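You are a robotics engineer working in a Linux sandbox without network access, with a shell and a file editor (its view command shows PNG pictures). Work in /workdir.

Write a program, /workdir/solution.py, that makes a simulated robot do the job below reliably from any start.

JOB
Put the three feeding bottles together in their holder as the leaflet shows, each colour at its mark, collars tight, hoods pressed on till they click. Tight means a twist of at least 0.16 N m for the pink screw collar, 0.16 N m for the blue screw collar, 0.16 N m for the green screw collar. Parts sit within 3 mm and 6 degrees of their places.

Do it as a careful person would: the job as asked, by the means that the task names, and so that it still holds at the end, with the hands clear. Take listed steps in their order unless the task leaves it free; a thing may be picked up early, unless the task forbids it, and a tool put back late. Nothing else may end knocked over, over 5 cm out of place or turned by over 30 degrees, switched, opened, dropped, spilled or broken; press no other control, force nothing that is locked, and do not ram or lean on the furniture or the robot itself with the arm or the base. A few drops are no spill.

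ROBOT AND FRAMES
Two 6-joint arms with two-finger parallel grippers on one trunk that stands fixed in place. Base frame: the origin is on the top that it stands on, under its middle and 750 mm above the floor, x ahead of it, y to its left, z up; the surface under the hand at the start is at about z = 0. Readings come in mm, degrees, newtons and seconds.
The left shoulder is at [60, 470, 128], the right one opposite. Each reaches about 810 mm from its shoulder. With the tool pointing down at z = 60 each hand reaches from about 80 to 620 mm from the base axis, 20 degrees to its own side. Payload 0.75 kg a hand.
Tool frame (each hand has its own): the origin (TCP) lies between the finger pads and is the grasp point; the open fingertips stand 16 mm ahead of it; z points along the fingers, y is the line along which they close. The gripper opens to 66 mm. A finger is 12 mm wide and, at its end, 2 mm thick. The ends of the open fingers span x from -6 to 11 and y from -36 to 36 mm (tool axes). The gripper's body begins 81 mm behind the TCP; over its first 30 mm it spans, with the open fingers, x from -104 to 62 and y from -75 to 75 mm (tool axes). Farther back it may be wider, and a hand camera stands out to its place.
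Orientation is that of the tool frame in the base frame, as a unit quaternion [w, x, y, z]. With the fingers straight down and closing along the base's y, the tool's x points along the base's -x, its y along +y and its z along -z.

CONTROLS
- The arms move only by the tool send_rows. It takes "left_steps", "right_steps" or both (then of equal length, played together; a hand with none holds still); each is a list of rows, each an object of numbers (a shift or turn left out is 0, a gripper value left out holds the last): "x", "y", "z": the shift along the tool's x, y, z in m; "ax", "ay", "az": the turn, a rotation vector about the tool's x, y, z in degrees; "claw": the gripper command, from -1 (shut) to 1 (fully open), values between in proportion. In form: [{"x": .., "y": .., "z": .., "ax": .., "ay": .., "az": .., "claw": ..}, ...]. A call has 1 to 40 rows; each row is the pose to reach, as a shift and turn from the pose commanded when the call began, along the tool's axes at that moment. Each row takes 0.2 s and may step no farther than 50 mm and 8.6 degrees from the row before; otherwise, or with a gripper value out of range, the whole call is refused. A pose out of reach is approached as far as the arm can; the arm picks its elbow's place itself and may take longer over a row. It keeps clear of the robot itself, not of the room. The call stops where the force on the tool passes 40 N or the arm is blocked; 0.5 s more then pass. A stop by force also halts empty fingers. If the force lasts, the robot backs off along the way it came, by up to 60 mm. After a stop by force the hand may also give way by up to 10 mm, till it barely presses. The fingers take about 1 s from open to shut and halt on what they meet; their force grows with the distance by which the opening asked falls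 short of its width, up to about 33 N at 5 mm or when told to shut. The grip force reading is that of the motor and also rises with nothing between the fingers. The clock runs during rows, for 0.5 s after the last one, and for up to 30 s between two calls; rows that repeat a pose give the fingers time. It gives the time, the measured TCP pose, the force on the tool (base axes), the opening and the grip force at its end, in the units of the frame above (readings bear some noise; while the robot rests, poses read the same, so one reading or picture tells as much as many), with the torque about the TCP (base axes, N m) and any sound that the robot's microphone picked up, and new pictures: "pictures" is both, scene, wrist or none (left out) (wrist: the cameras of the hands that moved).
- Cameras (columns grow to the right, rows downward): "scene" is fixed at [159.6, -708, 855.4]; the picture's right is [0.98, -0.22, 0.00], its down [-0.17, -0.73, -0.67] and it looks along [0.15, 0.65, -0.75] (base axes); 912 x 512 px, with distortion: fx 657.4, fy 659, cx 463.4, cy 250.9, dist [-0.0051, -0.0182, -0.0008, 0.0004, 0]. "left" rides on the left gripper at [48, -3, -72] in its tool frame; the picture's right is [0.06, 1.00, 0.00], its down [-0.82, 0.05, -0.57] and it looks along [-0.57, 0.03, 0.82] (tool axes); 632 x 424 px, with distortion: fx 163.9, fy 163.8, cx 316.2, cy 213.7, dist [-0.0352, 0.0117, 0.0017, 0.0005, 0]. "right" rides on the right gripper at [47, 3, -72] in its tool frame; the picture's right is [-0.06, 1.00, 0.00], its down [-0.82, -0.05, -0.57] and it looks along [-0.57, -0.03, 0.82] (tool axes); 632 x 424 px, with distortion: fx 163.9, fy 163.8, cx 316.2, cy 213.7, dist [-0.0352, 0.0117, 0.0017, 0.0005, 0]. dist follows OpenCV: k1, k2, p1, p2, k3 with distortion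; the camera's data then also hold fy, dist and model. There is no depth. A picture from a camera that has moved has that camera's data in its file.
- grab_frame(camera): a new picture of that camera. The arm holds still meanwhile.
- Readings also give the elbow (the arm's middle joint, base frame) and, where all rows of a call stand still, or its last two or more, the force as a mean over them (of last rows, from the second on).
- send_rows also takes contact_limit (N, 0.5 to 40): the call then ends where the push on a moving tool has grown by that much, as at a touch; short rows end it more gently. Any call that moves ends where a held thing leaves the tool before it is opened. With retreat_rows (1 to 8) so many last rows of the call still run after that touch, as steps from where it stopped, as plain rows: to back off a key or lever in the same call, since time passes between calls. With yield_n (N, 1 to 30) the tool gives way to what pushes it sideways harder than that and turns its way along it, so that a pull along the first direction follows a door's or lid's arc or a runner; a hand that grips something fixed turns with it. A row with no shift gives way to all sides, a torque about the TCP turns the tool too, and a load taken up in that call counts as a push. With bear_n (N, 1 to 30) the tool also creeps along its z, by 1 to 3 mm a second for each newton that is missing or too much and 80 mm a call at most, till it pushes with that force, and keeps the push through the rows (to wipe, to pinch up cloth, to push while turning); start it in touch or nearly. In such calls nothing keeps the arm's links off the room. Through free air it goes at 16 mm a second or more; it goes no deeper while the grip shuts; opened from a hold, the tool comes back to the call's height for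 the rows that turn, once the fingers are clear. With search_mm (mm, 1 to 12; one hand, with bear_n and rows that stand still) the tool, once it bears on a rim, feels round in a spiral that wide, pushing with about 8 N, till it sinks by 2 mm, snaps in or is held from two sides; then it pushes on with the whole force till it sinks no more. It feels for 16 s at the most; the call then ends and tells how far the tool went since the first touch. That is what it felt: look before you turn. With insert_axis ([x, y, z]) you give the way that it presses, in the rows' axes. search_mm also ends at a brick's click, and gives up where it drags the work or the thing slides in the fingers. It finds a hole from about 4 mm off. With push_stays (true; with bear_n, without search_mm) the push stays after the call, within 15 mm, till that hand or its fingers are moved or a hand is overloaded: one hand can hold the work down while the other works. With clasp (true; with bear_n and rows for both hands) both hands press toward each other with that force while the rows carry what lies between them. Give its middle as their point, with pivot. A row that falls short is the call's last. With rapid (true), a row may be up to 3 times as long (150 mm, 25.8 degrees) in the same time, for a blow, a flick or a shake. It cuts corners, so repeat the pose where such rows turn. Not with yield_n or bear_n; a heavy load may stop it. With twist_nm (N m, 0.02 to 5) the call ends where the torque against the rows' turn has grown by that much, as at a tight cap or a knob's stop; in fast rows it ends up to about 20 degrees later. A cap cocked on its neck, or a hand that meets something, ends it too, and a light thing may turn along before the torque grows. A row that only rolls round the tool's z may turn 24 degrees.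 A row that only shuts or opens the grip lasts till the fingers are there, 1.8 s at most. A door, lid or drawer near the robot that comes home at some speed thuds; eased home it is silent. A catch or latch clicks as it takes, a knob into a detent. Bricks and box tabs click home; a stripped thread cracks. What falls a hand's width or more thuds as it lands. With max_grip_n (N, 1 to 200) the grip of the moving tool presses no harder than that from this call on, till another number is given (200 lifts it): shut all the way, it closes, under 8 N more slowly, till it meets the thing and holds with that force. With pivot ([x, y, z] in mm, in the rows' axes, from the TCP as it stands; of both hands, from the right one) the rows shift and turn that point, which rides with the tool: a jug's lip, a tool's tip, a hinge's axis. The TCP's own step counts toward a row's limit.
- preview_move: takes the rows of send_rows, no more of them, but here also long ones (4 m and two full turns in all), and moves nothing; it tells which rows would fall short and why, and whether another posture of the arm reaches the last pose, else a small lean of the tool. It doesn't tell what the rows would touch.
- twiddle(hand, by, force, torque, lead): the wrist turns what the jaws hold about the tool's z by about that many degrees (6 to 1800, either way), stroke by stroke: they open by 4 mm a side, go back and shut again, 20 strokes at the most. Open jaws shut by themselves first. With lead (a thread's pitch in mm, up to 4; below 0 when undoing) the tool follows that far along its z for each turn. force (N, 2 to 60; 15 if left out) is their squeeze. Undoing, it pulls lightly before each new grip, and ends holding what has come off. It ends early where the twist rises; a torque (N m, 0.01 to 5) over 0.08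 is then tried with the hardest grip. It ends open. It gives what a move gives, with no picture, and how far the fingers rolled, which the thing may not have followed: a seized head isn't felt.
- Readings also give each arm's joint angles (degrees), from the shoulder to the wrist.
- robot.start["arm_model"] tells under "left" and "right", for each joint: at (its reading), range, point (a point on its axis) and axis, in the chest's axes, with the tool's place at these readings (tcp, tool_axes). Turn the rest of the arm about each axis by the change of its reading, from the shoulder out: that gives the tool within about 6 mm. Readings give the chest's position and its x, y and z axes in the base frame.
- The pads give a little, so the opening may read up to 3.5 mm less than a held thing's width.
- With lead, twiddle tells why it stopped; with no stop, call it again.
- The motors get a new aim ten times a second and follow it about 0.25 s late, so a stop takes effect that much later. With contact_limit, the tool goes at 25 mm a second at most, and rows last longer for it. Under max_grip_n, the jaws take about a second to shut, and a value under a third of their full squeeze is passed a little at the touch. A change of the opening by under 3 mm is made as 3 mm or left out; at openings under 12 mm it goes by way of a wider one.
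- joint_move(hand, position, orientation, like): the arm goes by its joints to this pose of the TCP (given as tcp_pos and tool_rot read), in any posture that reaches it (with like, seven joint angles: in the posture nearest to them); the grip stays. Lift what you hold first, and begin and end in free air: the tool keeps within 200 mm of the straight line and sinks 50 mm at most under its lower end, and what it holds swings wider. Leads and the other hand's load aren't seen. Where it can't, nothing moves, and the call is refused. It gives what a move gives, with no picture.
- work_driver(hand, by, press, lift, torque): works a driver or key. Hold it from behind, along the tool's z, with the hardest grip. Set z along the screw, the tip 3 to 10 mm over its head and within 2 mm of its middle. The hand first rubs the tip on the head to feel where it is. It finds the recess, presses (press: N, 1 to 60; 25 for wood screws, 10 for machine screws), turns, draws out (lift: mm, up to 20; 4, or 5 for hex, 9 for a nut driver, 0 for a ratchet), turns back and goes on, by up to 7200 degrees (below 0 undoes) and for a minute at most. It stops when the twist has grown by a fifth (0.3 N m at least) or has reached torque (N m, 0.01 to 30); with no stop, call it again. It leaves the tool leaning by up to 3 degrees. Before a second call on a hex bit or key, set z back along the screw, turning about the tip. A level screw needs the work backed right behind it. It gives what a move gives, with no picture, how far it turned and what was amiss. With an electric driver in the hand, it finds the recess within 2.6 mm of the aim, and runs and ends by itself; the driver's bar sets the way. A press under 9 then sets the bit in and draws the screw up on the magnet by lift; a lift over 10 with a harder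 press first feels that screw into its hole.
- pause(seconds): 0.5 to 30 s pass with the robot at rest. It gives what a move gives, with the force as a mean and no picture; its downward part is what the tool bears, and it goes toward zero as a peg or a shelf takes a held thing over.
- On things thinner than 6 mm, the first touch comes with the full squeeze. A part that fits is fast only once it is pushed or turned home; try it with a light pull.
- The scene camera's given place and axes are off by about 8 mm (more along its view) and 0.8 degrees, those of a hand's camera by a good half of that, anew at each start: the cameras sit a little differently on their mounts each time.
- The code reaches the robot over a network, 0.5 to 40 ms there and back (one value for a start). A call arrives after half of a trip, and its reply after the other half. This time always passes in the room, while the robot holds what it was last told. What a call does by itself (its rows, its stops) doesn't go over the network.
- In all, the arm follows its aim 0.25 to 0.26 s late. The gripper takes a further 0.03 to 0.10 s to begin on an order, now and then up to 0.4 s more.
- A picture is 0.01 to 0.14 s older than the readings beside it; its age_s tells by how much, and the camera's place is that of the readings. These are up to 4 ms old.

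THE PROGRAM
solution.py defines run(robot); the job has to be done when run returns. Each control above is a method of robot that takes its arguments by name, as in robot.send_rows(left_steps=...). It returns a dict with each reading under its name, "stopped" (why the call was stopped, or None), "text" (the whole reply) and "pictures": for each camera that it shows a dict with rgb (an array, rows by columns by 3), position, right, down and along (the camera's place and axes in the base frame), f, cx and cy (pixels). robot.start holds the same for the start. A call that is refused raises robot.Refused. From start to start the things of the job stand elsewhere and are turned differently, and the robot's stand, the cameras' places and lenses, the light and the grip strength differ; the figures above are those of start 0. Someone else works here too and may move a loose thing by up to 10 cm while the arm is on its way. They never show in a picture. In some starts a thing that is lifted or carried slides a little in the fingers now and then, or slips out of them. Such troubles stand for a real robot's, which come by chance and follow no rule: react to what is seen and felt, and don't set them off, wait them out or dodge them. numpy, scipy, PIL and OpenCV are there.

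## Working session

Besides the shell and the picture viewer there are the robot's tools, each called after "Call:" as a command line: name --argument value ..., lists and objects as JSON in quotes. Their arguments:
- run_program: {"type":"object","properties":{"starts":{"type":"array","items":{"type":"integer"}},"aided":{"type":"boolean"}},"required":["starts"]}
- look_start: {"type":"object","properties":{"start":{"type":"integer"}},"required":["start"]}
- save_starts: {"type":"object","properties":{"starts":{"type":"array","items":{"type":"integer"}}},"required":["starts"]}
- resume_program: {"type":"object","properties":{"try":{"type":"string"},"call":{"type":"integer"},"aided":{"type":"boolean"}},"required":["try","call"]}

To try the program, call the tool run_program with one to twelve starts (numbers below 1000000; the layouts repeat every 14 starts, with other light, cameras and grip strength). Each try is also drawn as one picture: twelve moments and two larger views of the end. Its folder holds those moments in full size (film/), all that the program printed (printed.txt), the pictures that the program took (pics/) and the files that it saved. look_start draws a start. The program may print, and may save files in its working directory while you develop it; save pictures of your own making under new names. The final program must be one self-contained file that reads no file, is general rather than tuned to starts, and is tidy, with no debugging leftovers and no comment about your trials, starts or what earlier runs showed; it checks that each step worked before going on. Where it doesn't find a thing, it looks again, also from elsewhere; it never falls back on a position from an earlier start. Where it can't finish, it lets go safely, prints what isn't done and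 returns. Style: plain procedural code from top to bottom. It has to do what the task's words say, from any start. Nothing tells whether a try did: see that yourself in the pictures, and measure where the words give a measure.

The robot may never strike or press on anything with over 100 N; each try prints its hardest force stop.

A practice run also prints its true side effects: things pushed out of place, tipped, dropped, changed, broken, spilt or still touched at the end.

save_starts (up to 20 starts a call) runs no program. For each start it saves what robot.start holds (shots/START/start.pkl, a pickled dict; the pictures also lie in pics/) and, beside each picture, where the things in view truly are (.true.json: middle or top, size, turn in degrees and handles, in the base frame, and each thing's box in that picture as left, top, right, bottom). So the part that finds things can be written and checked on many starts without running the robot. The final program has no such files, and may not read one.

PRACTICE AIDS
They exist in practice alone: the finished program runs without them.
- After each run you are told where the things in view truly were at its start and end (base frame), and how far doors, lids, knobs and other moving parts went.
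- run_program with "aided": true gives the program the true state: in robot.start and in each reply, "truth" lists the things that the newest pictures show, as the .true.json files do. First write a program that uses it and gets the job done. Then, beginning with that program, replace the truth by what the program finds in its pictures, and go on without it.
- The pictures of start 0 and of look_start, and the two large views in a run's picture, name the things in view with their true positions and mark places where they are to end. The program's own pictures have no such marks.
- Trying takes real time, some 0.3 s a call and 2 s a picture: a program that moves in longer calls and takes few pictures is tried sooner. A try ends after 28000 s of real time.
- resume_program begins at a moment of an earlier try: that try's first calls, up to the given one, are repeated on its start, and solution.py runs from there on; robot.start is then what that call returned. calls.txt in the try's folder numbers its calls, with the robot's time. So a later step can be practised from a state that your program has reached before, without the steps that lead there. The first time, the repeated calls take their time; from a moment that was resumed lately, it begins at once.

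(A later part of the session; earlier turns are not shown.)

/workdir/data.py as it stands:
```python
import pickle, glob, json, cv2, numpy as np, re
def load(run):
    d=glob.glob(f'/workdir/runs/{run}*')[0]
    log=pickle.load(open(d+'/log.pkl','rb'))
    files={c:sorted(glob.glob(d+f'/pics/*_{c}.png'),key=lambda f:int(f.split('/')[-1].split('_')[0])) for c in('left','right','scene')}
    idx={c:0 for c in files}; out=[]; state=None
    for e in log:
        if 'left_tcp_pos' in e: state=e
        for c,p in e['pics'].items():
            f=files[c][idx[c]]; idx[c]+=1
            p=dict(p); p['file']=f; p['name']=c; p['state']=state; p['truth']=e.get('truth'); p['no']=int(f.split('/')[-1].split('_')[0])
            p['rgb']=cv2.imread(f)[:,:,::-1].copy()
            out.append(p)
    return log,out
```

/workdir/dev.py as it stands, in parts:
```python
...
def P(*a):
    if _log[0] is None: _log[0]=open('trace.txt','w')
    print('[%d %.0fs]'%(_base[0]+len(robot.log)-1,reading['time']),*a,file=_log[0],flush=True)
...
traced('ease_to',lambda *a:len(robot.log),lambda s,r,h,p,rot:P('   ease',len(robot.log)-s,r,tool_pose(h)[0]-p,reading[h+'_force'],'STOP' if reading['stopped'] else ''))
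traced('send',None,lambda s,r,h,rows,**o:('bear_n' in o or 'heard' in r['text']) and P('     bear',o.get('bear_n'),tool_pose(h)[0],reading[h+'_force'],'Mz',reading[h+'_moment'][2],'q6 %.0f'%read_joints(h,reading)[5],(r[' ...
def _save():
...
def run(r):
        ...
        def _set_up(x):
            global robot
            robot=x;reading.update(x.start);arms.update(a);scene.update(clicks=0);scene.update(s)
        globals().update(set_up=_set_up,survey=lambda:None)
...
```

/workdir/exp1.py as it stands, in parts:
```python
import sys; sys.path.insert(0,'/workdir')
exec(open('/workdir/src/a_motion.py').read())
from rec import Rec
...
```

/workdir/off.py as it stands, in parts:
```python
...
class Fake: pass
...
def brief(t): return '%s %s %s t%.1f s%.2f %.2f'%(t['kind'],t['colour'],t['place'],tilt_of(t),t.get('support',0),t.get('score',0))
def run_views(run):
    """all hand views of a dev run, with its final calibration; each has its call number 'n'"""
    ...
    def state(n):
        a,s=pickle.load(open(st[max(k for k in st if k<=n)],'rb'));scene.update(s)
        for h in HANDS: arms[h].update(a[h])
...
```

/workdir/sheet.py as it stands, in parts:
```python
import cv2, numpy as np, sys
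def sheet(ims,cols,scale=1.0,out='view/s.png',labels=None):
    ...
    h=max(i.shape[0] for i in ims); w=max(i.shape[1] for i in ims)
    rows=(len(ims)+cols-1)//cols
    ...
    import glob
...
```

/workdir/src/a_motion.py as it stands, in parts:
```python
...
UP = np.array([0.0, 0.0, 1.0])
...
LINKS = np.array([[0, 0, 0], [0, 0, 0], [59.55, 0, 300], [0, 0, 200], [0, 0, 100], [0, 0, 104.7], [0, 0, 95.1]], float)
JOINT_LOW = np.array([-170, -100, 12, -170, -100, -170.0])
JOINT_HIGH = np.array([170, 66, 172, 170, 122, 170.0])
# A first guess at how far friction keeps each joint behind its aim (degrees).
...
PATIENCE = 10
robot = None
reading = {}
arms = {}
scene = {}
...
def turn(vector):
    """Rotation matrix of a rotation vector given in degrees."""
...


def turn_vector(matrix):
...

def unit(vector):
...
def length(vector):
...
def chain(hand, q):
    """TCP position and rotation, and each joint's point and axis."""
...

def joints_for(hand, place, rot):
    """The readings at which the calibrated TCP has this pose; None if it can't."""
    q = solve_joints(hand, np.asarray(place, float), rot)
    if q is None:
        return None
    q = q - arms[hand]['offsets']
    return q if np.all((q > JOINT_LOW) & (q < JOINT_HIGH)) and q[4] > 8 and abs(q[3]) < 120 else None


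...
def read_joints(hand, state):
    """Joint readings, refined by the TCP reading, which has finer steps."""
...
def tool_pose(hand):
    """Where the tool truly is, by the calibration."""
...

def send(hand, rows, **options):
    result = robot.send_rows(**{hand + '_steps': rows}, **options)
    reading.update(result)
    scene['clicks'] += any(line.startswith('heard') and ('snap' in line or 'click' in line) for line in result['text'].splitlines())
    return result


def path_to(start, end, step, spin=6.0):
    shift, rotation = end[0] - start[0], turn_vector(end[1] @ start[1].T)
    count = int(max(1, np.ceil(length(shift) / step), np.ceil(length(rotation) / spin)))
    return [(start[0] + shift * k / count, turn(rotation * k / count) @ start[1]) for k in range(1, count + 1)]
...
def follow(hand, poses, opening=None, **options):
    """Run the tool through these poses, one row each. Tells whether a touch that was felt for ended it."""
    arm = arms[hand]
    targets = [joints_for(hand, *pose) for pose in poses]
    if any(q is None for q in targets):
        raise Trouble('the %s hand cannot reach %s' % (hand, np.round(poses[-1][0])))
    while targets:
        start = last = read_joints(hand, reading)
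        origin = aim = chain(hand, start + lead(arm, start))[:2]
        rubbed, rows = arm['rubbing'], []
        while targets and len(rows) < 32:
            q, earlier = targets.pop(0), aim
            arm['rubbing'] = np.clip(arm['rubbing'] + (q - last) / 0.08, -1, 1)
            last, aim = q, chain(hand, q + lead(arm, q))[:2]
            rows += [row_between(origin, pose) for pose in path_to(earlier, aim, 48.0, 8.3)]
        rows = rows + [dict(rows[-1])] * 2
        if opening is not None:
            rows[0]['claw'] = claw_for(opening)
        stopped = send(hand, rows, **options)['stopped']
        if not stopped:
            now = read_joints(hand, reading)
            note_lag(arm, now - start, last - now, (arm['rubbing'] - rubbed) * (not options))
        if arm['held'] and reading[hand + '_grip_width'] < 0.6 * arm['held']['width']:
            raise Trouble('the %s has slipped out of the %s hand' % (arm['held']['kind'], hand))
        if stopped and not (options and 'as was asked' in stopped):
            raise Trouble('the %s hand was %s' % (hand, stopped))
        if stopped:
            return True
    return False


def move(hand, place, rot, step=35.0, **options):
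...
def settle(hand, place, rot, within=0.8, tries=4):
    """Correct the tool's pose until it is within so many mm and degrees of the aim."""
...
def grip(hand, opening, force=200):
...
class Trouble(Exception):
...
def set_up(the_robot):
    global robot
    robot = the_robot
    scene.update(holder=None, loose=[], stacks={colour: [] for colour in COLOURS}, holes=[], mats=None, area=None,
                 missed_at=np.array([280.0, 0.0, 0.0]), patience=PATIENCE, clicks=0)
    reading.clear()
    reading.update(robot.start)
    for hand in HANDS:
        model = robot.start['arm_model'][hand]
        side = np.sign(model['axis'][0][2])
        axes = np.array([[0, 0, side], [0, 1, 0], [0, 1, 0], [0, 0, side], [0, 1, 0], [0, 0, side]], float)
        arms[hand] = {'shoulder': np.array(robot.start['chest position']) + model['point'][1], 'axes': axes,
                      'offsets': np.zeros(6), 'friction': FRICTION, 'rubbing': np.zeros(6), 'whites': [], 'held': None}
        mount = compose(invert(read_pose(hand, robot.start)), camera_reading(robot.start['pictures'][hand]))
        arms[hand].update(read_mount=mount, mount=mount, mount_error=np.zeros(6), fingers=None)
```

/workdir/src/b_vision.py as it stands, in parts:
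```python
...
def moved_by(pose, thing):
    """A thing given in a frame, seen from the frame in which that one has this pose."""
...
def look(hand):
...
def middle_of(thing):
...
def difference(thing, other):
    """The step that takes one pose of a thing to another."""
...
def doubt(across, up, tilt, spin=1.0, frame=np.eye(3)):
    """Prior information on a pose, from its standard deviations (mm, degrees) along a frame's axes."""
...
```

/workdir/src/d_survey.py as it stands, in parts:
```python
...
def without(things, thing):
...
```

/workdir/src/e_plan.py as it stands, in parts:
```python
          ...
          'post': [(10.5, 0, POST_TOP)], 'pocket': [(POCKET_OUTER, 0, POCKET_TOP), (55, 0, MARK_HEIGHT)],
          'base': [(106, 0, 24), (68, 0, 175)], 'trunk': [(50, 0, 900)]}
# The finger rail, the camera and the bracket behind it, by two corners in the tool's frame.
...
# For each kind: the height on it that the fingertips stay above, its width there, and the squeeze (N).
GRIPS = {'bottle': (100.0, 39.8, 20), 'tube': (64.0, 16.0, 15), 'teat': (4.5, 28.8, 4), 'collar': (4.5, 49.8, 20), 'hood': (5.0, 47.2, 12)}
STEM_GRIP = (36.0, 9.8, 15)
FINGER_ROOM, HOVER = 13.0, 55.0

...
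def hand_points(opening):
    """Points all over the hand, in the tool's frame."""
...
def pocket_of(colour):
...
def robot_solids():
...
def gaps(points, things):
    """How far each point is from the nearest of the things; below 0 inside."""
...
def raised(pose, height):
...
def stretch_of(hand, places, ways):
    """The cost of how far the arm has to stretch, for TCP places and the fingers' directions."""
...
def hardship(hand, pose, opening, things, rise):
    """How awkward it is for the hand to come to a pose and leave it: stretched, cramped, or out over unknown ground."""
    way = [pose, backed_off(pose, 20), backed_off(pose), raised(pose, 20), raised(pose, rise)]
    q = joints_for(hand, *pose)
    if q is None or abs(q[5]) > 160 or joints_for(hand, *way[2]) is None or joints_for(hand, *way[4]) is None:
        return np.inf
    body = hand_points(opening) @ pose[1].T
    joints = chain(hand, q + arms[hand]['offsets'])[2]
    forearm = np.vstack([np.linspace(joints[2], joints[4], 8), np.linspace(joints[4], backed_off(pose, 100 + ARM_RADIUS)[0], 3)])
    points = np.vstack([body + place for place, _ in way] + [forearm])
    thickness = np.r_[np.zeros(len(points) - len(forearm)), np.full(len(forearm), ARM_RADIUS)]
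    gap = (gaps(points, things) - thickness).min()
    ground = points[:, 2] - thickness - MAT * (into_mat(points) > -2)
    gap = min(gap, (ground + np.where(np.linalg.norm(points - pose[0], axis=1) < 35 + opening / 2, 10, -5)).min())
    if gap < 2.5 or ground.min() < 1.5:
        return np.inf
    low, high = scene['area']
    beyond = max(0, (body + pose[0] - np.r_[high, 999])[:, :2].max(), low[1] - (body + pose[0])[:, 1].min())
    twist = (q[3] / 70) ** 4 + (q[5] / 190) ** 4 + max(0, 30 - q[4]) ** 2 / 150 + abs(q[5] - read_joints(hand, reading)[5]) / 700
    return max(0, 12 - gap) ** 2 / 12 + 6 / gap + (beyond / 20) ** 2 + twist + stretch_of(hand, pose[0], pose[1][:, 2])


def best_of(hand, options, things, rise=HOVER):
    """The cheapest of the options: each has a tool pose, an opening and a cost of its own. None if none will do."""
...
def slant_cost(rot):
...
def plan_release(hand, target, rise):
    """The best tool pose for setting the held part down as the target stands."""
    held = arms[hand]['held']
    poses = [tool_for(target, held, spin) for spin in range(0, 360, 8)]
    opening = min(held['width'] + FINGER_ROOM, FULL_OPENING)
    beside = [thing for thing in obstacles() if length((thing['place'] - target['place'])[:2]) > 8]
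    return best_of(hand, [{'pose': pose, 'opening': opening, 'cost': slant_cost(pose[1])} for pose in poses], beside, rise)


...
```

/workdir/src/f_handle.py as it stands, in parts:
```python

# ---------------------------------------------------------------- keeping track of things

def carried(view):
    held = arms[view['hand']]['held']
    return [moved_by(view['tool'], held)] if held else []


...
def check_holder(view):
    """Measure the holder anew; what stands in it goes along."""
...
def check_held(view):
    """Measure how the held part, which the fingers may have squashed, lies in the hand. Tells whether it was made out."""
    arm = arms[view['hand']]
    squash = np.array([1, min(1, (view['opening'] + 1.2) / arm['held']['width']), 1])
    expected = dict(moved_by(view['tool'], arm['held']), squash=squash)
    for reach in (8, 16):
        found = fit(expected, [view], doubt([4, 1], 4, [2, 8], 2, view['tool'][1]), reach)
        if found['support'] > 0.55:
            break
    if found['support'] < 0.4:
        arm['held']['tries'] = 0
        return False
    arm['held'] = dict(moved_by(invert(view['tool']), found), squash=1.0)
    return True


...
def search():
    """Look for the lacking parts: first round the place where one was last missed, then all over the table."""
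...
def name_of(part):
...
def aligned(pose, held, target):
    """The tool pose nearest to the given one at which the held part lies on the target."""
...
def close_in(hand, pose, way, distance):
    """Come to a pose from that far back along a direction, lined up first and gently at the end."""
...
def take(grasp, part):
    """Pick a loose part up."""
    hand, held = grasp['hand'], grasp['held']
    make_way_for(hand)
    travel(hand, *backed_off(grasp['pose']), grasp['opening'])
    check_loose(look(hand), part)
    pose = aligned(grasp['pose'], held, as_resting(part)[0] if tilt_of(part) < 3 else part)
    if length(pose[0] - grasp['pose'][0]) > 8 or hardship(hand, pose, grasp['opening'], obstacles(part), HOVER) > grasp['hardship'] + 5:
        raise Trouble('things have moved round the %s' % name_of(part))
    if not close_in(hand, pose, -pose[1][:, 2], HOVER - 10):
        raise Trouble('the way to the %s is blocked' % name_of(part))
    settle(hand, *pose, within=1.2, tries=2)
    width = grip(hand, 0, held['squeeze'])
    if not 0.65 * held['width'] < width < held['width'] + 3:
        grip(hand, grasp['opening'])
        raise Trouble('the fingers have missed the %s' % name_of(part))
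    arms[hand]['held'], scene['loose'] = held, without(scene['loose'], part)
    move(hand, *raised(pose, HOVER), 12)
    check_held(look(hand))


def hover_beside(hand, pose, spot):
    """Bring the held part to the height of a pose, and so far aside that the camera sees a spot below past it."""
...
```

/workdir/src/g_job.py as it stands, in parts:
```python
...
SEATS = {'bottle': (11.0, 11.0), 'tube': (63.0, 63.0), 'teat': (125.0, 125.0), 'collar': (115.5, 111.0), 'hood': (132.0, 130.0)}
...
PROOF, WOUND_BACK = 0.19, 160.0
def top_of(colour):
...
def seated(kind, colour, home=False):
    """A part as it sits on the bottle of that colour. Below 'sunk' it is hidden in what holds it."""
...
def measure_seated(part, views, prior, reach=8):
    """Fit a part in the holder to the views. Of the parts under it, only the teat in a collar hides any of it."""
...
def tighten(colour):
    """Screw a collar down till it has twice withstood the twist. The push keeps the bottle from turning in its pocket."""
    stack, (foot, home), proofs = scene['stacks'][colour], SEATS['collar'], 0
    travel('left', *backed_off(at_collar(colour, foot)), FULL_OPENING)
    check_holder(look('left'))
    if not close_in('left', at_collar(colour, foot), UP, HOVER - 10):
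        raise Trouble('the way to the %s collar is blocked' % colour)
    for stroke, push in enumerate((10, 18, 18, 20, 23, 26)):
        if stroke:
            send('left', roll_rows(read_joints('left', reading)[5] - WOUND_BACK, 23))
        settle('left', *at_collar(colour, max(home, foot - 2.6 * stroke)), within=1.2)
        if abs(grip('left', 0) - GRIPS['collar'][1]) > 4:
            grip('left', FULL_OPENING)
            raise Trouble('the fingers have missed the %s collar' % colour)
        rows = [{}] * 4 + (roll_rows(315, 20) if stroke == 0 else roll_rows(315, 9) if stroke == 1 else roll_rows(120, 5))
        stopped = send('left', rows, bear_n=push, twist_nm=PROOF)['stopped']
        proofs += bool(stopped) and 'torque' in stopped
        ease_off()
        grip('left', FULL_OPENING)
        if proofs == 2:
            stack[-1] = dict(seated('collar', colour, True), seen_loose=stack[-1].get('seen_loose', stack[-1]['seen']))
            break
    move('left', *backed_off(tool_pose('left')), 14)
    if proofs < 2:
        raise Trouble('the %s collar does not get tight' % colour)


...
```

```bash
cd /workdir; awk -F'[][ ]' '$2>=160 && $2<=275' runs/018_start0/trace.txt | cut -c1-170;  awk -F'[][ ]' '$2>=268 && $2<=310' runs/018_start8/trace.txt | cut -c1-170
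```

```text
[161 306s]    look [ 0.3  0.3 -1.6 -0.5 -0.1  0. ] tube [215.5 497.6  45. ] t0.2 s0.70/1.00 ERR [-1.5 -1.4  0. ] t0/0
[163 310s]    ease 1 True [ 0.1 -0.5  0.6] [0.8, -1.0, 2.0] 
[164 311s]    ease 1 True [-1.   0.5 -0.1] [-0.5, -0.4, 2.7] 
[165 312s]    grip 14.9 12.6
[167 314s]    held [-1.4  0.2 -0.  -0.3 -0.3 -0. ] s0.86/0.60 ERR [-1.5 -1.8 -1.3] t1/1 w14.9
[167 314s] SET green
[168 316s]      bear None [219.6 494.7 225.7] [-0.7, 0.6, -2.4] Mz 0.01 q6 -54 stopped in row 5 (left hand): the held thing left the tool;  ['heard: thud']
[168 316s] TROUBLE the tube has slipped out of the left hand
[170 318s] SEARCH [('tube', None)] [219.7 494.3 225.7]
[176 332s]    found tube [192.8 521.3  17.8] t70.5 s0.81/1.00 0.83 TRUE [195, 523, 17] t68 y128
[176 332s] TAKE left tube [192.8 521.3  17.8] t70.5 s0.81/1.00 a75 h6.4 tries0 TRUE [195, 523, 17] t68 y128
[178 340s]    look [ 0.6  1.2 -0.7 -1.   1.6  0.4] tube [193.4 522.6  17.2] t68.7 s0.85/1.00 ERR [-1.6 -0.4  0.2] t69/68
[180 344s]    ease 1 True [-1.3 -0.3 -0.1] [0.4, -0.1, 2.7] 
[182 346s]    ease 1 True [-0.4 -0.5  0.1] [1.1, 0.9, 3.0] 
[183 348s]    grip 8.9 21.1
[185 350s]    held [ -4.8  -0.   14.3  -0.3 -16.9  -1. ] s0.55/0.85 ERR [ -1.3   2.6 -11.3] t86/114 w8.9
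[185 350s] ASIDE left
[189 362s]    held [-0.5  0.3  1.2  0.  -0.2 -0.5] s0.51/0.83 ERR [ -3.1  -0.8 -12.3] t75/105 w8.9
[191 366s]    ease 1 True [-0.2 -0.3  0.7] [0.9, 0.2, 2.8] 
[192 367s]    ease 1 True [-1.   0.   0.2] [1.0, 1.6, 4.9] 
[195 370s]    found tube [322.1 405.9  20.2] t76.0 s0.67/0.95 0.79 TRUE [325, 407, 21] t76 y-63
[195 370s] TROUBLE the tube is not where it was
[198 374s] TAKE left tube [322.1 405.9  20.2] t76.0 s0.67/0.95 a42 h0.7 tries2 TRUE [325, 407, 21] t76 y-63
[201 378s]    look [ 0.9  1.5  2.2 -0.7  0.3  0.3] tube [323.1 407.4  22.4] t75.2 s0.87/1.00 ERR [-1.9  0.4  1.4] t75/76
[203 382s]    ease 1 True [-0.1 -0.5  0.8] [0.8, -0.2, 2.3] 
[204 383s]    ease 1 True [-0.7  0.8 -0.2] [1.3, -0.9, 1.9] 
[205 385s]    grip 14.6 13.2
[207 387s]    held [-0.4 -0.6  0.6  0.7  0.1  0.6] s0.86/0.50 ERR [-2.3  2.   0.5] t75/76 w14.6
[207 387s] SET green
[210 394s]    held [ 1.2 -0.1 -2.3  0.3 -0.2  0.2] s0.83/0.50 ERR [-2.8 -0.6  1.1] t1/1 w14.6
[210 394s]    holder [-1.2  0.3  0.  -0.  -0.  -0.2] s0.88/0.18
[210 394s]    seated green bottle 1 [ 1.1 -0.8 -0.1  0.2 -0.5  0. ] s0.88/0.40 
[212 398s]    ease 1 True [-0.5  1.3 -0.1] [0.5, -0.6, 2.8] 
[214 401s]    ease 1 True [-0.4 -0.2  2.8] [2.2, -0.3, 7.5] 
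[220 412s]    seated tube 2 [ 0.7 -0.4  3.5  1.   0.7  0. ] s0.78/1.00 TRUE [261, 196, 100] t0 y-163
[220 412s] TAKE left teat [187.1 -80.1  27.8] t0.9 s0.80/1.00 a12 h0.5 tries2 TRUE [188, -80, 28] t0 y-19
[223 416s]    look [-0.4 -0.5  0.1 -0.7 -0.9  0. ] teat [186.7 -80.6  27.8] t0.3 s0.80/1.00 ERR [-1.3 -0.6 -0.2] t0/0
[226 422s]    ease 1 True [0.3 1.2 0.8] [0.5, -1.3, 1.7] 
[228 424s]    ease 1 True [-0.5  1.  -0.2] [0.4, -1.3, 2.2] 
[229 426s]    grip 27.0 3.1
[231 428s]    held [-0.6 -0.4 -1.1  0.6 -0.9 -0.1] s0.68/0.73 ERR [-0.1 -1.8  0.6] t1/1 w25.1
[231 428s] SET pink
[234 432s]    held [ 0.9  0.4 -0.9  0.3 -3.3 -0.1] s0.67/0.73 ERR [-0.4 -1.6  1.1] t3/1 w25.1
[234 432s]    holder [ 0.6 -1.1 -0.  -0.   0.   0.3] s0.84/0.19
[234 432s]    seated tube 1 [-0.9 -2.2  0.1 -0.1  0.   0. ] s0.68/0.83 
[236 435s]    ease 1 True [-0.3  1.4  2. ] [-1.1, -2.0, 2.8] 
[238 438s]    ease 1 True [-0.8 -0.3  2.2] [-0.8, 1.9, 1.0] STOP
[243 444s]    seated teat 2 [-0.7  1.2  3.6 -0.6 -0.1  0. ] s0.71/1.00 TRUE [207, 42, 145] t0 y-40
[243 444s] TAKE right teat [ 214.5 -146.7   26.9] t0.2 s0.87/1.00 a0 h0.4 tries0 TRUE [215, -147, 28] t0 y-91
[247 451s]    look [-0.6  1.3  0.9 -0.1 -0.4 -0. ] teat [ 213.9 -145.4   27.8] t0.1 s0.87/1.00 ERR [-1.1  1.6 -0.2] t0/0
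[250 456s]    ease 1 True [-0.2 -0.4  0.4] [0.3, 0.6, 3.1] 
[251 457s]    ease 1 True [-1.  -1.8 -1.6] [0.2, -0.7, 2.5] 
[254 461s]    grip 26.2 11.9
[256 463s]    held [ 0.  -0.   2.3 -0.1  0.6  0. ] s0.79/0.74 ERR [-0.3  2.7 -0.9] t1/0 w25.1
[256 463s] ASIDE right
[259 469s] TROUBLE the right hand was stopped in row 5 (right hand): the held thing left the tool; the commanded pose is now the measured one
[262 473s] SEARCH [('teat', None)] [217.4 -49.4  73.9]
[269 488s]    found teat [215.4 -53.4  29.1] t2.8 s0.80/1.00 0.81 TRUE [216, -54, 28] t0 y-79
[269 488s] TAKE left teat [215.4 -53.4  29.1] t2.8 s0.80/1.00 a6 h0.5 tries2 TRUE [216, -54, 28] t0 y-79
[273 502s]    look [-0.2 -1.6 -1.6 -1.2 -2.6  0. ] teat [215.2 -54.9  27.5] t0.2 s0.85/1.00 ERR [-0.8 -0.9 -0.5] t0/0
[270 552s]    look [ 0.6 -0.1  0.3  1.1  0.1 -0. ] teat [184.7 -28.8  27.5] t1.2 s0.79/1.00 ERR [7.7 0.2 3.5] t1/17
[272 556s]    ease 1 True [-0.4  1.7  0.6] [0.3, -1.0, 2.1] 
[276 561s]    settle 4 [ 0.  -0.7  0.7] [ 0.2 -0.1 -0. ]
[277 563s]    ease 1 True [-0.4  0.   0.8] [0.5, -1.2, 1.9] 
[278 565s]    grip 26.7 3.1
[280 567s]    held [ 0.1 -0.1 -0.6  0.3 -6.4  0. ] s0.69/0.68 ERR [4.9 0.6 3.8] t6/17 w24.6
[280 567s] SET pink
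[283 572s]    held [-0.1 -0.3 -0.2 -0.3 -0.1 -0.1] s0.71/0.67 ERR [1.8 3.3 2.3] t1/11 w24.6
[283 572s]    holder [-0.1  1.2  0.   0.   0.   0. ] s0.85/0.40
[283 572s]    seated tube 1 [ 1.3 -0.3 -0.   0.  -0.   0. ] s0.59/0.79 
[286 576s]    ease 1 True [-0.  -0.1 -0.6] [0.0, -0.3, 3.8] 
[287 577s]    ease 1 True [1.8 0.4 3.1] [1.3, 0.0, 1.0] STOP
[292 584s]    seated teat 2 [ 1.3 -1.   4.6 -0.1 -0.   0. ] s0.58/1.00 TRUE [263, 250, 145] t0 y-178
[292 584s] TAKE left teat [247.3   2.2  27.4] t0.2 s0.62/1.00 a0 h0.5 tries2 TRUE [246, 2, 28] t0 y-17
[295 589s]    found teat [258.7 -55.5  27.9] t0.9 s0.81/1.00 0.82 TRUE [257, -55, 28] t0 y-16
[295 589s] TROUBLE the teat is not where it was
[298 594s] TAKE left teat [258.7 -55.5  27.9] t0.9 s0.81/1.00 a12 h0.6 tries2 TRUE [257, -55, 28] t0 y-16
[301 597s]    look [ 0.1  0.1  0.2 -0.8 -0.   0. ] teat [258.8 -55.3  28.1] t0.5 s0.80/1.00 ERR [ 1.8 -0.3  0.1] t1/0
[304 602s]    ease 1 True [ 0.   1.7 -1. ] [-0.2, -1.0, 2.8] 
[308 607s]    settle 4 [ 0.5  0.1 -1.4] [-0.   0.4 -0.4]
[309 609s]    ease 1 True [-0.7  2.1  0.9] [-1.4, 2.2, 1.2] 
```

```bash
cd /workdir; cat > t9.py <<'E'
exec(open("off.py").read())
V=run_views('018_start11');V.state(140);reading.update(V.log[146])
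pose=tool_pose('left');q=read_joints('left',reading);print(pose,q)
pts=hand_points(29.0)@pose[1].T+pose[0]
g=gaps(pts,robot_solids());k=g.argsort()[:5];print(g[k],pts[k],hand_points(29.0)[k])
J=chain('left',q)[2];print(J)
print([brief(p) for p in scene['loose'] if p['kind']=='tube'])
import glob,pickle
for f in sorted(glob.glob('runs/*/log.pkl')):
    for e in pickle.load(open(f,'rb')):
        if "robot's body" in e['text'] or 'other arm' in e['text']:
            h='left' if 'left_steps' in e['args'] else 'right'
            print(f[5:16],e['n'],h,e.get(h+'_tcp_pos'),e.get(h+'_joint angles'),[l for l in e['text'].split('\n') if 'reach' in l][0][45:170]);break
E
python3 t9.py; ls runs/018_start11/film | head -20
```

```text
(array([114.12, 329.56,  40.65]), array([[ 0.71,  0.43,  0.56],
       [ 0.34, -0.9 ,  0.27],
       [ 0.62,  0.  , -0.78]])) [105.74  -8.1  149.85 -26.86  70.66 -30.97]
[16.86 20.61 22.79 24.82 24.92] [[ 56.24 385.12 111.37]
 [ 49.47 381.91 120.74]
 [ 45.9  380.2  102.21]
 [ 42.71 378.69 130.11]
 [ 96.16 347.54  36.4 ]] [[ 22.   -75.   -73.  ]
 [ 22.   -75.   -85.  ]
 [  7.33 -75.   -73.  ]
 [ 22.   -75.   -97.  ]
 [ -9.28 -23.96  -2.  ]]
[[ 59.9  469.9  128.  ]
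 [ 59.9  469.9  128.  ]
 [ 55.37 453.83 433.4 ]
 [ 21.79 334.67 276.32]
 [  5.   275.09 197.78]
 [ 60.91 308.95 115.99]]
['tube None [192.64 366.58   4.59] t75.3 s0.84 0.83', 'tube None [177.6  472.39   8.95] t73.2 s0.75 0.73']
00_0s.png
01_25s.png
02_49s.png
03_71s.png
04_120s.png
05_143s.png
06_183s.png
07_215s.png
08_254s.png
09_300s.png
10_353s.png
11_406s.pngTraceback (most recent call last):
  File "/workdir/t9.py", line 11, in <module>
    if "robot's body" in e['text'] or 'other arm' in e['text']:
                         ~^^^^^^^^
KeyError: 'text'
```

```bash
cd /workdir; sed -i "s/if \"robot's body\" in e\['text'\] or 'other arm' in e\['text'\]:/if 'out of reach' in e.get('text','') and 'stretched' not in e['text']:/" t9.py; python3 t9.py | tail -n +22
```

```text
018_start11 141 left [111.5, 339.3, 41.9] [105.8, -8.1, 0.0, 149.8, -26.9, 70.7, -30.9] the arm can: row 8 (row 8: the arm would meet the robot's body; short by 3.0 mm and 0.0 degrees)
```

```bash
cd /workdir; cat > st.py <<'E'
import re,sys,glob,numpy as np
np.set_printoptions(precision=1,suppress=True,linewidth=200)
for nv in '21':
  for kind in ('bottle','tube','teat','collar','hood'):
    allr=[]
    for f in sorted(sum([glob.glob('runs/%s*/trace.txt'%r) for r in sys.argv[1:]],[])):
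        rows=[]
        for l in open(f):
            m=re.search(r'seated (?:\w+ )?%s %s \[(.*?)\] s([\d.]+)'%(kind,nv),l)
            if m: rows.append([float(x) for x in m.group(1).split()][:5]+[float(m.group(2))*10])
        if rows:
            rows=np.array(rows);allr.append(rows)
            if nv=='2' and len(sys.argv)<3: print('   ',f[5:16],'z',rows[:,2],'lat',np.hypot(rows[:,0],rows[:,1]))
    if allr:
        a=np.vstack(allr);print(nv,kind,len(a),'mean',a.mean(0),'sd',a.std(0),'min s',a[:,5].min()/10)
E
python3 st.py 018
```

```text
    018_start0/ z [2.1 1.6 1.6] lat [0.3 1.2 0.8]
    018_start11 z [2.7 1.1 2.8] lat [1.5 0.8 1.7]
    018_start2/ z [2.  1.6 1.8] lat [0.2 0.3 0.3]
    018_start5/ z [1.4 1.5 2.1] lat [1.8 1.6 0.8]
    018_start8/ z [2.8 1.5 2.2] lat [3.6 0.6 1.7]
2 bottle 15 mean [ 0.5  0.4  1.9  0.4 -0.5  7.7] sd [1.1 0.7 0.5 0.5 0.7 0.4] min s 0.68
    018_start0/ z [3.5 2.  3.5] lat [1.6 0.3 0.8]
    018_start11 z [2.2] lat [0.8]
    018_start2/ z [1.4 2.  1.5] lat [0.5 0.7 1.5]
    018_start5/ z [2.9 3.4 3.4] lat [1.  0.4 1. ]
    018_start8/ z [1.9 2.6 3. ] lat [1.7 1.2 0.4]
2 tube 13 mean [-0.1  0.   2.6  0.5  0.7  7.4] sd [0.7 0.7 0.7 0.7 0.8 0.8] min s 0.59
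    018_start0/ z [3.6 2.9 3. ] lat [1.4 0.9 0.6]
    018_start2/ z [3.  1.8 3. ] lat [0.6 0.6 1.6]
    018_start5/ z [3.7 2.6 4.2] lat [1.3 0.2 1.4]
    018_start8/ z [4.6 2.4 5.1] lat [1.6 1.6 1.1]
2 teat 12 mean [-0.   0.2  3.3 -0.4 -0.2  7.6] sd [0.7 0.9 0.9 0.4 0.4 0.6] min s 0.58
    018_start0/ z [3.4 3.6 4.4 4.4 3.2 3.9] lat [0.8 1.1 0.2 1.1 0.8 1. ]
    018_start2/ z [2.6 3.2 3.4 2.6 4.2 3.4] lat [1.3 0.8 0.8 0.8 1.  0.9]
    018_start5/ z [3.8 3.3 4.7 4.6 4.1 4.5] lat [1.1 0.6 0.8 0.3 1.1 0.6]
    018_start8/ z [4.4 3.5 5.  4.7 4.6 4.6] lat [1.  1.1 1.5 0.3 0.4 0.3]
2 collar 24 mean [ 0.1  0.1  3.9  0.  -0.5  7.8] sd [0.6 0.7 0.7 0.6 0.7 0.2] min s 0.74
    018_start0/ z [  2.2   0.7   1.7 -10.   -0.2   0.5   0.1] lat [ 4.8  1.1  1.1  5.6 13.1  1.3  0.2]
    018_start2/ z [ 0.3  1.5  0.6  1.4 -0.2  1. ] lat [0.3 0.5 1.1 1.1 0.4 0.1]
    018_start8/ z [ 0.3  0.7  1.7  1.4  1.  -0.   0.1  1.7] lat [1.7 1.5 0.6 0.3 1.3 1.1 1.  0.7]
2 hood 21 mean [ 0.2 -0.6  0.3  3.9  0.6  7.2] sd [0.7 3.3 2.4 6.8 2.6 0.8] min s 0.38
1 bottle 13 mean [ 0.1 -0.4  0.4 -0.  -0.1  7.7] sd [0.6 0.3 0.2 0.1 0.2 0.6] min s 0.7
1 tube 12 mean [ 0.3 -0.7  0.4  0.1  0.   7. ] sd [0.6 0.7 0.2 0.1 0.1 1.1] min s 0.52
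1 teat 12 mean [ 0.2 -0.5  0.1 -0.   0.1  7.7] sd [1.  0.6 0.2 0.2 0.2 0.6] min s 0.68
1 collar 12 mean [ 0.1 -0.3  1.5 -0.3 -0.1  7.9] sd [0.7 0.6 0.6 0.4 0.2 0.6] min s 0.65
```

```bash
cd /workdir; python3 -c "
import pickle
s=pickle.load(open('shots/0/start.pkl','rb'))
for h in ('left','right'): print(s['arm_model'][h]['range'])"; grep -h "ease" runs/018*/trace.txt | grep STOP | wc -l;  grep -h "ease" runs/018*/trace.txt | wc -l; python3 - <<'E'
import re,glob,numpy as np
np.set_printoptions(precision=1,suppress=True,linewidth=200)
# final ease before grip / inspect
g=[];s={}
for f in sorted(glob.glob('/workdir/runs/018*/trace.txt')):
    L=open(f).read().split('\n');kind=None;mode=None
    for i,l in enumerate(L[:-1]):
        m=re.search(r'TAKE \w+ (?:\w+ )?(bottle|tube|teat|collar|hood)',l)
        if m: kind=m.group(1);mode='take'
        for w in('SET','ASIDE','TIGHTEN','PRESS'):
            if w in l: mode=w
        m=re.search(r'ease \d \w+ \[(.*?)\]',l)
        if m:
            e=[float(x) for x in m.group(1).split()]
            if mode=='take' and 'grip' in L[i+1]: g.append(e)
            if mode=='SET' and 'seated' in L[i+1]: s.setdefault(kind,[]).append(e+[float('STOP' in l)])
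g=np.array(g);print(len(g),g.mean(0),g.std(0),np.abs(g).max(0))
for k,v in s.items():
    v=np.array(v);print(k,'z',v[:,2],'lat',np.hypot(v[:,0],v[:,1]),v[:,3].astype(int))
E
```

```text
[[-175.0, 175.0], [-104.0, 70.0], [0.0, 0.0], [2.0, 178.0], [-175.0, 175.0], [-105.0, 126.0], [-175.0, 175.0]]
[[-175.0, 175.0], [-104.0, 70.0], [0.0, 0.0], [2.0, 178.0], [-175.0, 175.0], [-105.0, 126.0], [-175.0, 175.0]]
37
416
92 [-0.2  0.1  0.1] [0.7 0.9 1.3] [2.  3.6 6.4]
bottle z [3.3 3.3 4.6 3.7 2.7 3.7 4.2 4.3 3.7 3.5 3.7 3.2 4.4 4.  3.1] lat [0.5 0.6 0.9 1.9 0.3 0.6 0.8 0.6 0.7 0.8 1.2 1.2 1.1 0.4 0.7] [1 1 1 1 1 1 0 1 0 0 1 1 0 1 1]
tube z [2.9 3.2 2.8 3.1 3.1 2.6 2.4 2.7 2.3 3.1 4.1 3.  2.5] lat [1.3 1.2 0.4 0.3 1.1 1.1 1.7 1.1 0.1 0.4 1.3 0.4 0.4] [1 1 0 1 1 0 0 1 1 1 0 1 0]
teat z [ 2.2  0.7  3.4  2.7  2.1  1.4  0.2  2.3 -0.1  3.1  1.8  0.9] lat [0.9 0.9 1.2 1.3 1.7 1.  0.7 0.8 0.7 1.8 2.6 1. ] [1 1 1 1 0 0 0 0 0 1 0 0]
collar z [2.2 2.7 2.  2.8 2.7 2.8 2.2 2.  1.7 3.6 4.7 5.5] lat [0.8 0.2 0.6 0.1 1.2 0.7 0.9 1.4 0.2 1.  2.2 2. ] [0 1 0 1 0 1 0 0 0 1 0 0]
hood z [3.5 1.2 3.5 1.  1.9 3.1 2.5 1.6 1.7 0.7 0.6 1.9] lat [1.5 1.5 1.7 0.4 1.2 1.8 0.3 1.2 1.6 0.5 0.6 0.6] [1 0 1 0 0 0 1 0 0 0 0 0]
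```

```bash
cd /workdir; cp -r src src_018; python3 - <<'E'
import re
def sub(f,a,b,n=1):
    s=open(f).read();assert s.count(a)>=1,(f,a);assert n==0 or s.count(a)==n,(f,a,s.count(a));open(f,'w').write(s.replace(a,b))
A='src/a_motion.py'
sub(A,'''JOINT_LOW = np.array([-170, -100, 12, -170, -100, -170.0])
JOINT_HIGH = np.array([170, 66, 172, 170, 122, 170.0])''','''# The joint readings that plans keep within, a few degrees short of the joints' ends.
JOINT_LOW = np.array([-168, -98, 12, -120, 8, -168.0])
JOINT_HIGH = np.array([168, 65, 172, 120, 120, 168.0])''')
sub(A,'''def joints_for(hand, place, rot):''','''def joints_for(hand, place, rot, slack=0.0):''')
sub(A,'''    return q if np.all((q > JOINT_LOW) & (q < JOINT_HIGH)) and q[4] > 8 and abs(q[3]) < 120 else None''',
'''    return q if np.all((q > JOINT_LOW - slack) & (q < JOINT_HIGH + slack)) else None''')
sub(A,'''    targets = [joints_for(hand, *pose) for pose in poses]''','''    targets = [joints_for(hand, *pose, slack=10) for pose in poses]''')
sub(A,'''def send(hand, rows, **options):
    result = robot.send_rows(**{hand + '_steps': rows}, **options)
    reading.update(result)
    scene['clicks'] += any(line.startswith('heard') and ('snap' in line or 'click' in line) for line in result['text'].splitlines())
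    return result
''','''def send(hand, rows, **options):
    """Send rows, counting the clicks that are heard and noting a part that gets lost. Tells why they were stopped, if so."""
    reading.update(robot.send_rows(**{hand + '_steps': rows}, **options))
    scene['clicks'] += any(line.startswith('heard') and ('snap' in line or 'click' in line) for line in reading['text'].splitlines())
    held, stopped = arms[hand]['held'], reading['stopped'] or ''
    if held and (reading[hand + '_grip_width'] < 0.6 * held['width'] or 'left the tool' in stopped):
        arms[hand]['held'], scene['missed_at'] = None, tool_pose(hand)[0]
        raise Trouble('the %s has slipped out of the %s hand' % (held['kind'], hand))
    return stopped
''')
sub(A,'''        stopped = send(hand, rows, **options)['stopped']
''','''        stopped = send(hand, rows, **options)
''')
sub(A,'''        if arm['held'] and reading[hand + '_grip_width'] < 0.6 * arm['held']['width']:
            raise Trouble('the %s has slipped out of the %s hand' % (arm['held']['kind'], hand))
''','')
sub(A,'''missed_at=np.array([280.0, 0.0, 0.0]), patience=PATIENCE, clicks=0)''','''missed_at=np.array([280.0, 0.0, 0.0]), mishaps=[], patience=PATIENCE, clicks=0)''')
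E_='src/e_plan.py'
sub(E_,"""'base': [(106, 0, 24), (68, 0, 175)], 'trunk': [(50, 0, 900)]}""","""'base': [(106, 0, 24), (92, 0, 200)], 'trunk': [(65, 0, 900)]}""")
sub(E_,'''    return max(0, 12 - gap) ** 2 / 12 + 6 / gap + (beyond / 20) ** 2 + twist + stretch_of(hand, pose[0], pose[1][:, 2])''',
'''    failed = sum(6 * np.exp(-(length(pose[0] - place) / 25) ** 2 - (length(turn_vector(pose[1] @ rot.T)) / 35) ** 2)
                 for place, rot in scene['mishaps'])
    return max(0, 12 - gap) ** 2 / 12 + 6 / gap + (beyond / 20) ** 2 + twist + failed + stretch_of(hand, pose[0], pose[1][:, 2])''')
sub(E_,'''stretched, cramped, or out over unknown ground."""''','''stretched, cramped, over unknown ground or tried in vain."""''')
sub(E_,'''    return best_of(hand, [{'pose': pose, 'opening': opening, 'cost': slant_cost(pose[1])} for pose in poses], beside, rise)''',
'''    options = [{'pose': raised(pose, SET_DOWN_ROOM), 'opening': opening, 'cost': slant_cost(pose[1])} for pose in poses]
    best = best_of(hand, options, beside, rise)
    return best and dict(best, pose=raised(best['pose'], -SET_DOWN_ROOM))''')
sub(E_,'''FINGER_ROOM, HOVER = 13.0, 55.0''','''# How much wider than a part the fingers open, how high the hand waits, and how far a part may sink when it is let go (mm).
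FINGER_ROOM, HOVER, SET_DOWN_ROOM = 13.0, 55.0, 4.0''')
sub(E_,"'teat': (4.5, 28.8, 4)","'teat': (5.5, 28.8, 4)")
sub(E_,"'hood': (5.0, 47.2, 12)","'hood': (6.0, 47.2, 12)")
F='src/f_handle.py'
sub(F,'''    if found['support'] < 0.4:
        arm['held']['tries'] = 0
        return False
''','''    if found['support'] < 0.4:
        arm['held']['tries'] = 0
        return False
    if length(difference(expected, found)[3:]) < VAGUE_TILTS.get(found['kind'], 0):
        found = fit(expected, [view], doubt([4, 1], 4, 0.3, 2, view['tool'][1]), reach)
''')
sub(F,'''# ---------------------------------------------------------------- keeping track of things
''','''# ---------------------------------------------------------------- keeping track of things

# The outlines of these parts hardly show a tilt of so many degrees.
VAGUE_TILTS = {'collar': 4.0, 'hood': 10.0}

''')
sub(F,'''    if not close_in(hand, pose, -pose[1][:, 2], HOVER - 10):
        raise Trouble('the way to the %s is blocked' % name_of(part))
    settle(hand, *pose, within=1.2, tries=2)
    width = grip(hand, 0, held['squeeze'])
    if not 0.65 * held['width'] < width < held['width'] + 3:
        grip(hand, grasp['opening'])
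        raise Trouble('the fingers have missed the %s' % name_of(part))
    arms[hand]['held'], scene['loose'] = held, without(scene['loose'], part)
''','''    scene['mishaps'].append(pose)
    if not close_in(hand, pose, -pose[1][:, 2], HOVER - 10):
        raise Trouble('the way to the %s is blocked' % name_of(part))
    settle(hand, *pose, within=1.8, tries=2)
    if not any(0.65 * held['width'] < grip(hand, 0, held['squeeze']) < held['width'] + 3 for _ in range(2)):
        grip(hand, grasp['opening'])
        raise Trouble('the fingers have missed the %s' % name_of(part))
    arms[hand]['held'], scene['loose'] = dict(held, taken_at=scene['mishaps'].pop()), without(scene['loose'], part)
''')
G='src/g_job.py'
sub(G,'''        stopped = send('left', rows, bear_n=push, twist_nm=PROOF)['stopped']
        proofs += bool(stopped) and 'torque' in stopped
''','''        proofs += 'torque' in send('left', rows, bear_n=push, twist_nm=PROOF)
''')
E
sed -i "s/(r\['stopped'\] or '')\[:60\],\[l for l in r\['text'\].split/r[:60],[l for l in reading['text'].split/; s/'heard' in r\['text'\]/'heard' in reading['text']/; s/scene.update(clicks=0)/scene.update(clicks=0,mishaps=[])/" dev.py; grep -n "traced('send'" dev.py | cut -c1-400
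cat > exp2.py <<'E'
exec(open('/workdir/dev.py').read())
def truth(name):
    x=[t for t in robot.truth if t['name']==name][0];return x['centre'],x['tilt']
def trial(method,ex,ey):
    colour='pink';kind='hood';stack=scene['stacks'][colour]
    rise = top_of(colour) - SEATS[kind][0] + 12
    release = plan_release('left', seated(kind, colour), rise)
    view = hover_beside('left', raised(release['pose'], rise + 12), pocket_of(colour) + top_of(colour) * UP)
    check_held(view);check_holder(view)
    target = seated(kind, colour)
    under = measure_seated(stack[-1], [view], doubt(1.5, 0.7, 0.5), 4)
    target['place'][:2] = middle_of(under)[:2]
    held=arms['left']['held']
    pose = aligned(release['pose'], held, target)
    side=unit(pose[1][:,0]*[1,1,0]);side*=-np.sign(side@(target['place']-arms['left']['shoulder']))
    target['place']=target['place']+ex*side+ey*np.cross(UP,side)
    pose = aligned(release['pose'], held, target)
    def at(aside,lean,lift): return aligned(pose,held,dict(target,place=target['place']+side*aside+lift*UP,rot=turn(np.cross(UP,side)*lean)))
    F=[]
    if method=='straight':
        close_in('left', raised(pose, -1.5), UP, rise)
    else:
        d,lean,lift,back=method
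        close_in('left',at(d,lean,lift),UP,rise-lift)
        F.append(moved_by(tool_pose('left'),held)['place']-target['place'])
        for a in ((back,lean,lift),(back,0,-0.5),(0,0,-1.5)):
            move('left',*at(*a),3)
            F.append(moved_by(tool_pose('left'),held)['place']-target['place'])
    look('left')
    h,c,b=truth('pink teat hood'),truth('pink screw collar'),truth('pink feeding bottle')
    print(method,ex,ey,'est',moved_by(tool_pose('left'),held)['place']-target['place'],'rel',np.array(h[0])-c[0],'tilts',h[1],c[1],'F',reading['left_force'],scene['clicks'])
    P('steps',*[np.array([f@side,f@np.cross(UP,side),f[2]]) for f in F])
    if scene['clicks']>c0[0]: raise SystemExit
    move('left',*raised(tool_pose('left'),rise),10)
c0=[0]
def take_next_step():
    c0[0]=scene['clicks']
    try:
        for m in ((4.5,12,6,-2),'straight'):
            for e in ((0,0),(2,0),(-2,0),(0,2),(0,-2),(3.5,0),(-3.5,0),(0,3.5),(0,-3.5)): trial(m,*e)
    except SystemExit: pass
    scene['patience']=0
E
echo "exec(open('/workdir/exp2.py').read())" > solution.py; ls runs/018_start0/state_7[0-3]*; echo /workdir/runs/018_start0/state_720.pkl > resume.txt; sed -n 718,724p runs/018_start0/calls.txt | cut -c1-100
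```

```text
48:traced('send',None,lambda s,r,h,rows,**o:('bear_n' in o or 'heard' in reading['text']) and P('     bear',o.get('bear_n'),tool_pose(h)[0],reading[h+'_force'],'Mz',reading[h+'_moment'][2],'q6 %.0f'%read_joints(h,reading)[5],r[:60],[l for l in reading['text'].split('\n') if 'heard' in l] or ''))
runs/018_start0/state_706.pkl
runs/018_start0/state_72.pkl
runs/018_start0/state_720.pkl
runs/018_start0/state_730.pkl
runs/018_start0/state_735.pkl
718 1211.9 s send_rows
719 1214.0 s send_rows
720 1214.1 s grab_frame
721 1216.0 s send_rows
722 1218.6 s send_rows
723 1218.7 s grab_frame
724 1219.9 s send_rows
```

Call:
resume_program --try "018_start0" --call 720 --aided true

```text
start 0: the program ran to its end; ended at 1494 s after 214 calls; force stops 0; side effects: bb hood0 is still touched; picture: runs/019_start0/film.png
truly, at the start (base frame, mm): bottle holder middle [240.0, 117.0, 17.0], turned 71.0 degrees; pink feeding bottle middle [354.0, 406.0, 64.0], turned -89.0 degrees; air vent tube middle [296.0, 353.0, 45.0], turned 175.0 degrees; rubber teat middle [188.0, -80.0, 28.0], turned -19.0 degrees; blue feeding bottle middle [355.0, 331.0, 64.0], turned -89.0 degrees; air vent tube middle [217.0, 499.0, 45.0], turned -38.0 degrees; rubber teat middle [215.0, -147.0, 28.0], turned -91.0 degrees; green feeding bottle middle [353.0, 481.0, 64.0], turned -89.0 degrees; air vent tube middle [226.0, 303.0, 45.0], turned 56.0 degrees; rubber teat middle [232.0, -211.0, 28.0], turned -179.0 degrees; pink screw collar middle [296.0, -224.0, 21.0], turned -91.0 degrees; pink teat hood middle [388.0, -152.0, 29.0], turned -91.0 degrees; blue screw collar middle [300.0, -74.0, 21.0], turned -91.0 degrees; blue teat hood middle [386.0, -227.0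, 29.0], turned -91.0 degrees; green screw collar middle [315.0, -151.0, 21.0], turned -2.0 degrees; green teat hood middle [390.0, -77.0, 29.0], turned -91.0 degrees
truly, at the end (base frame, mm): bottle holder middle [240.0, 117.0, 17.0], turned 71.0 degrees; pink feeding bottle middle [209.0, 41.0, 67.0], turned 106.0 degrees; air vent tube middle [209.0, 41.0, 100.0], turned 68.0 degrees; rubber teat middle [209.0, 42.0, 145.0], turned -54.0 degrees; blue feeding bottle middle [234.0, 118.0, 67.0], turned 156.0 degrees; green feeding bottle middle [261.0, 196.0, 67.0], turned 145.0 degrees; rubber teat middle [261.0, 197.0, 145.0], turned -170.0 degrees; pink screw collar middle [209.0, 41.0, 124.0], turned 115.0 degrees; pink teat hood middle [271.0, 271.0, 246.0], turned -59.0 degrees; blue screw collar middle [234.0, 118.0, 124.0], turned 44.0 degrees; blue teat hood middle [234.0, 118.0, 152.0], turned 174.0 degrees; green screw collar middle [261.0, 196.0, 124.0], turned -146.0 degrees; green teat hood middle [388.0, -75.0, 29.0], turned -92.0 degrees; teat drying board middle [300.0, -147.0, 4.0], turned -92.0 degrees; bottle drying board middle [294.0, 405.0, 23.0], turned -89.0 degrees; rice bowl middle [480.0, -390.0, 32.0], turned -90.0 degrees
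(4.5, 12, 6, -2) 0 0 est [ 1.2 -1.1  0.7] rel [ 0. -2. 29.] tilts 2 1 F [-0.6, 0.0, 8.3] 1
(4.5, 12, 6, -2) 2 0 est [ 0.  -0.7  1.1] rel [-1. -1. 29.] tilts 1 0 F [2.1, -8.0, 5.4] 1
(4.5, 12, 6, -2) -2 0 est [0.9 0.8 0.9] rel [ 0. -1. 29.] tilts 1 1 F [3.1, -7.0, 4.2] 1
(4.5, 12, 6, -2) 0 2 est [ 0.2 -0.4  1. ] rel [-1.  0. 29.] tilts 1 1 F [-1.2, 4.7, 2.3] 1
(4.5, 12, 6, -2) 0 -2 est [ 0.3 -0.8  0.9] rel [-1. -1. 29.] tilts 2 2 F [1.0, -5.5, 7.2] 1
(4.5, 12, 6, -2) 3.5 0 est [-0.3 -1.4  0.9] rel [ 0. -1. 29.] tilts 1 0 F [0.4, -2.2, 8.7] 1
(4.5, 12, 6, -2) -3.5 0 est [-0.2 -0.6  1.1] rel [ 0. -2. 28.] tilts 3 3 F [-1.7, 7.6, 5.8] 1
(4.5, 12, 6, -2) 0 3.5 est [ 0.9 -1.7  1.1] rel [-1.  0. 29.] tilts 2 1 F [2.9, -5.6, 6.7] 1
(4.5, 12, 6, -2) 0 -3.5 est [ 0.6 -0.8  0.7] rel [-1. -1. 29.] tilts 1 2 F [0.9, -2.4, 12.8] 1
straight 0 0 est [-0.6 -0.3  1.6] rel [-1. -2. 30.] tilts 5 1 F [1.2, -4.5, 5.2] 1
straight 2 0 est [-0.1 -0.3  1.6] rel [-1. -2. 30.] tilts 4 0 F [1.1, -2.3, 6.5] 1
straight -2 0 est [ 0.4 -1.4  2.7] rel [-1. -7. 32.] tilts 6 0 F [-0.3, 0.6, 0.7] 1
straight 0 2 est [ 0.5 -0.4  0.6] rel [-1. -1. 29.] tilts 2 1 F [1.7, -2.5, 5.7] 1
straight 0 -2 est [-0.4 -0.2  3.1] rel [-1. -5. 32.] tilts 5 0 F [-1.0, 1.5, 2.0] 1
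straight 3.5 0 est [-0.6 -0.2  0.1] rel [ 0.  0. 29.] tilts 1 0 F [1.1, 1.5, 4.6] 1
straight -3.5 0 est [-0.3  1.2  2.7] rel [-5. -5. 31.] tilts 7 0 F [-1.1, 5.2, 1.5] 1
straight 0 3.5 est [ 0.9 -1.2  2.5] rel [-5. -2. 32.] tilts 7 0 F [1.7, -1.7, 2.5] 1
straight 0 -3.5 est [ 0.6 -1.5  6. ] rel [ 2. -5. 35.] tilts 4 1 F [-0.5, -0.4, 7.5] 1
sim 1494 real 507 cpu 7 calls 215 mem 106
```

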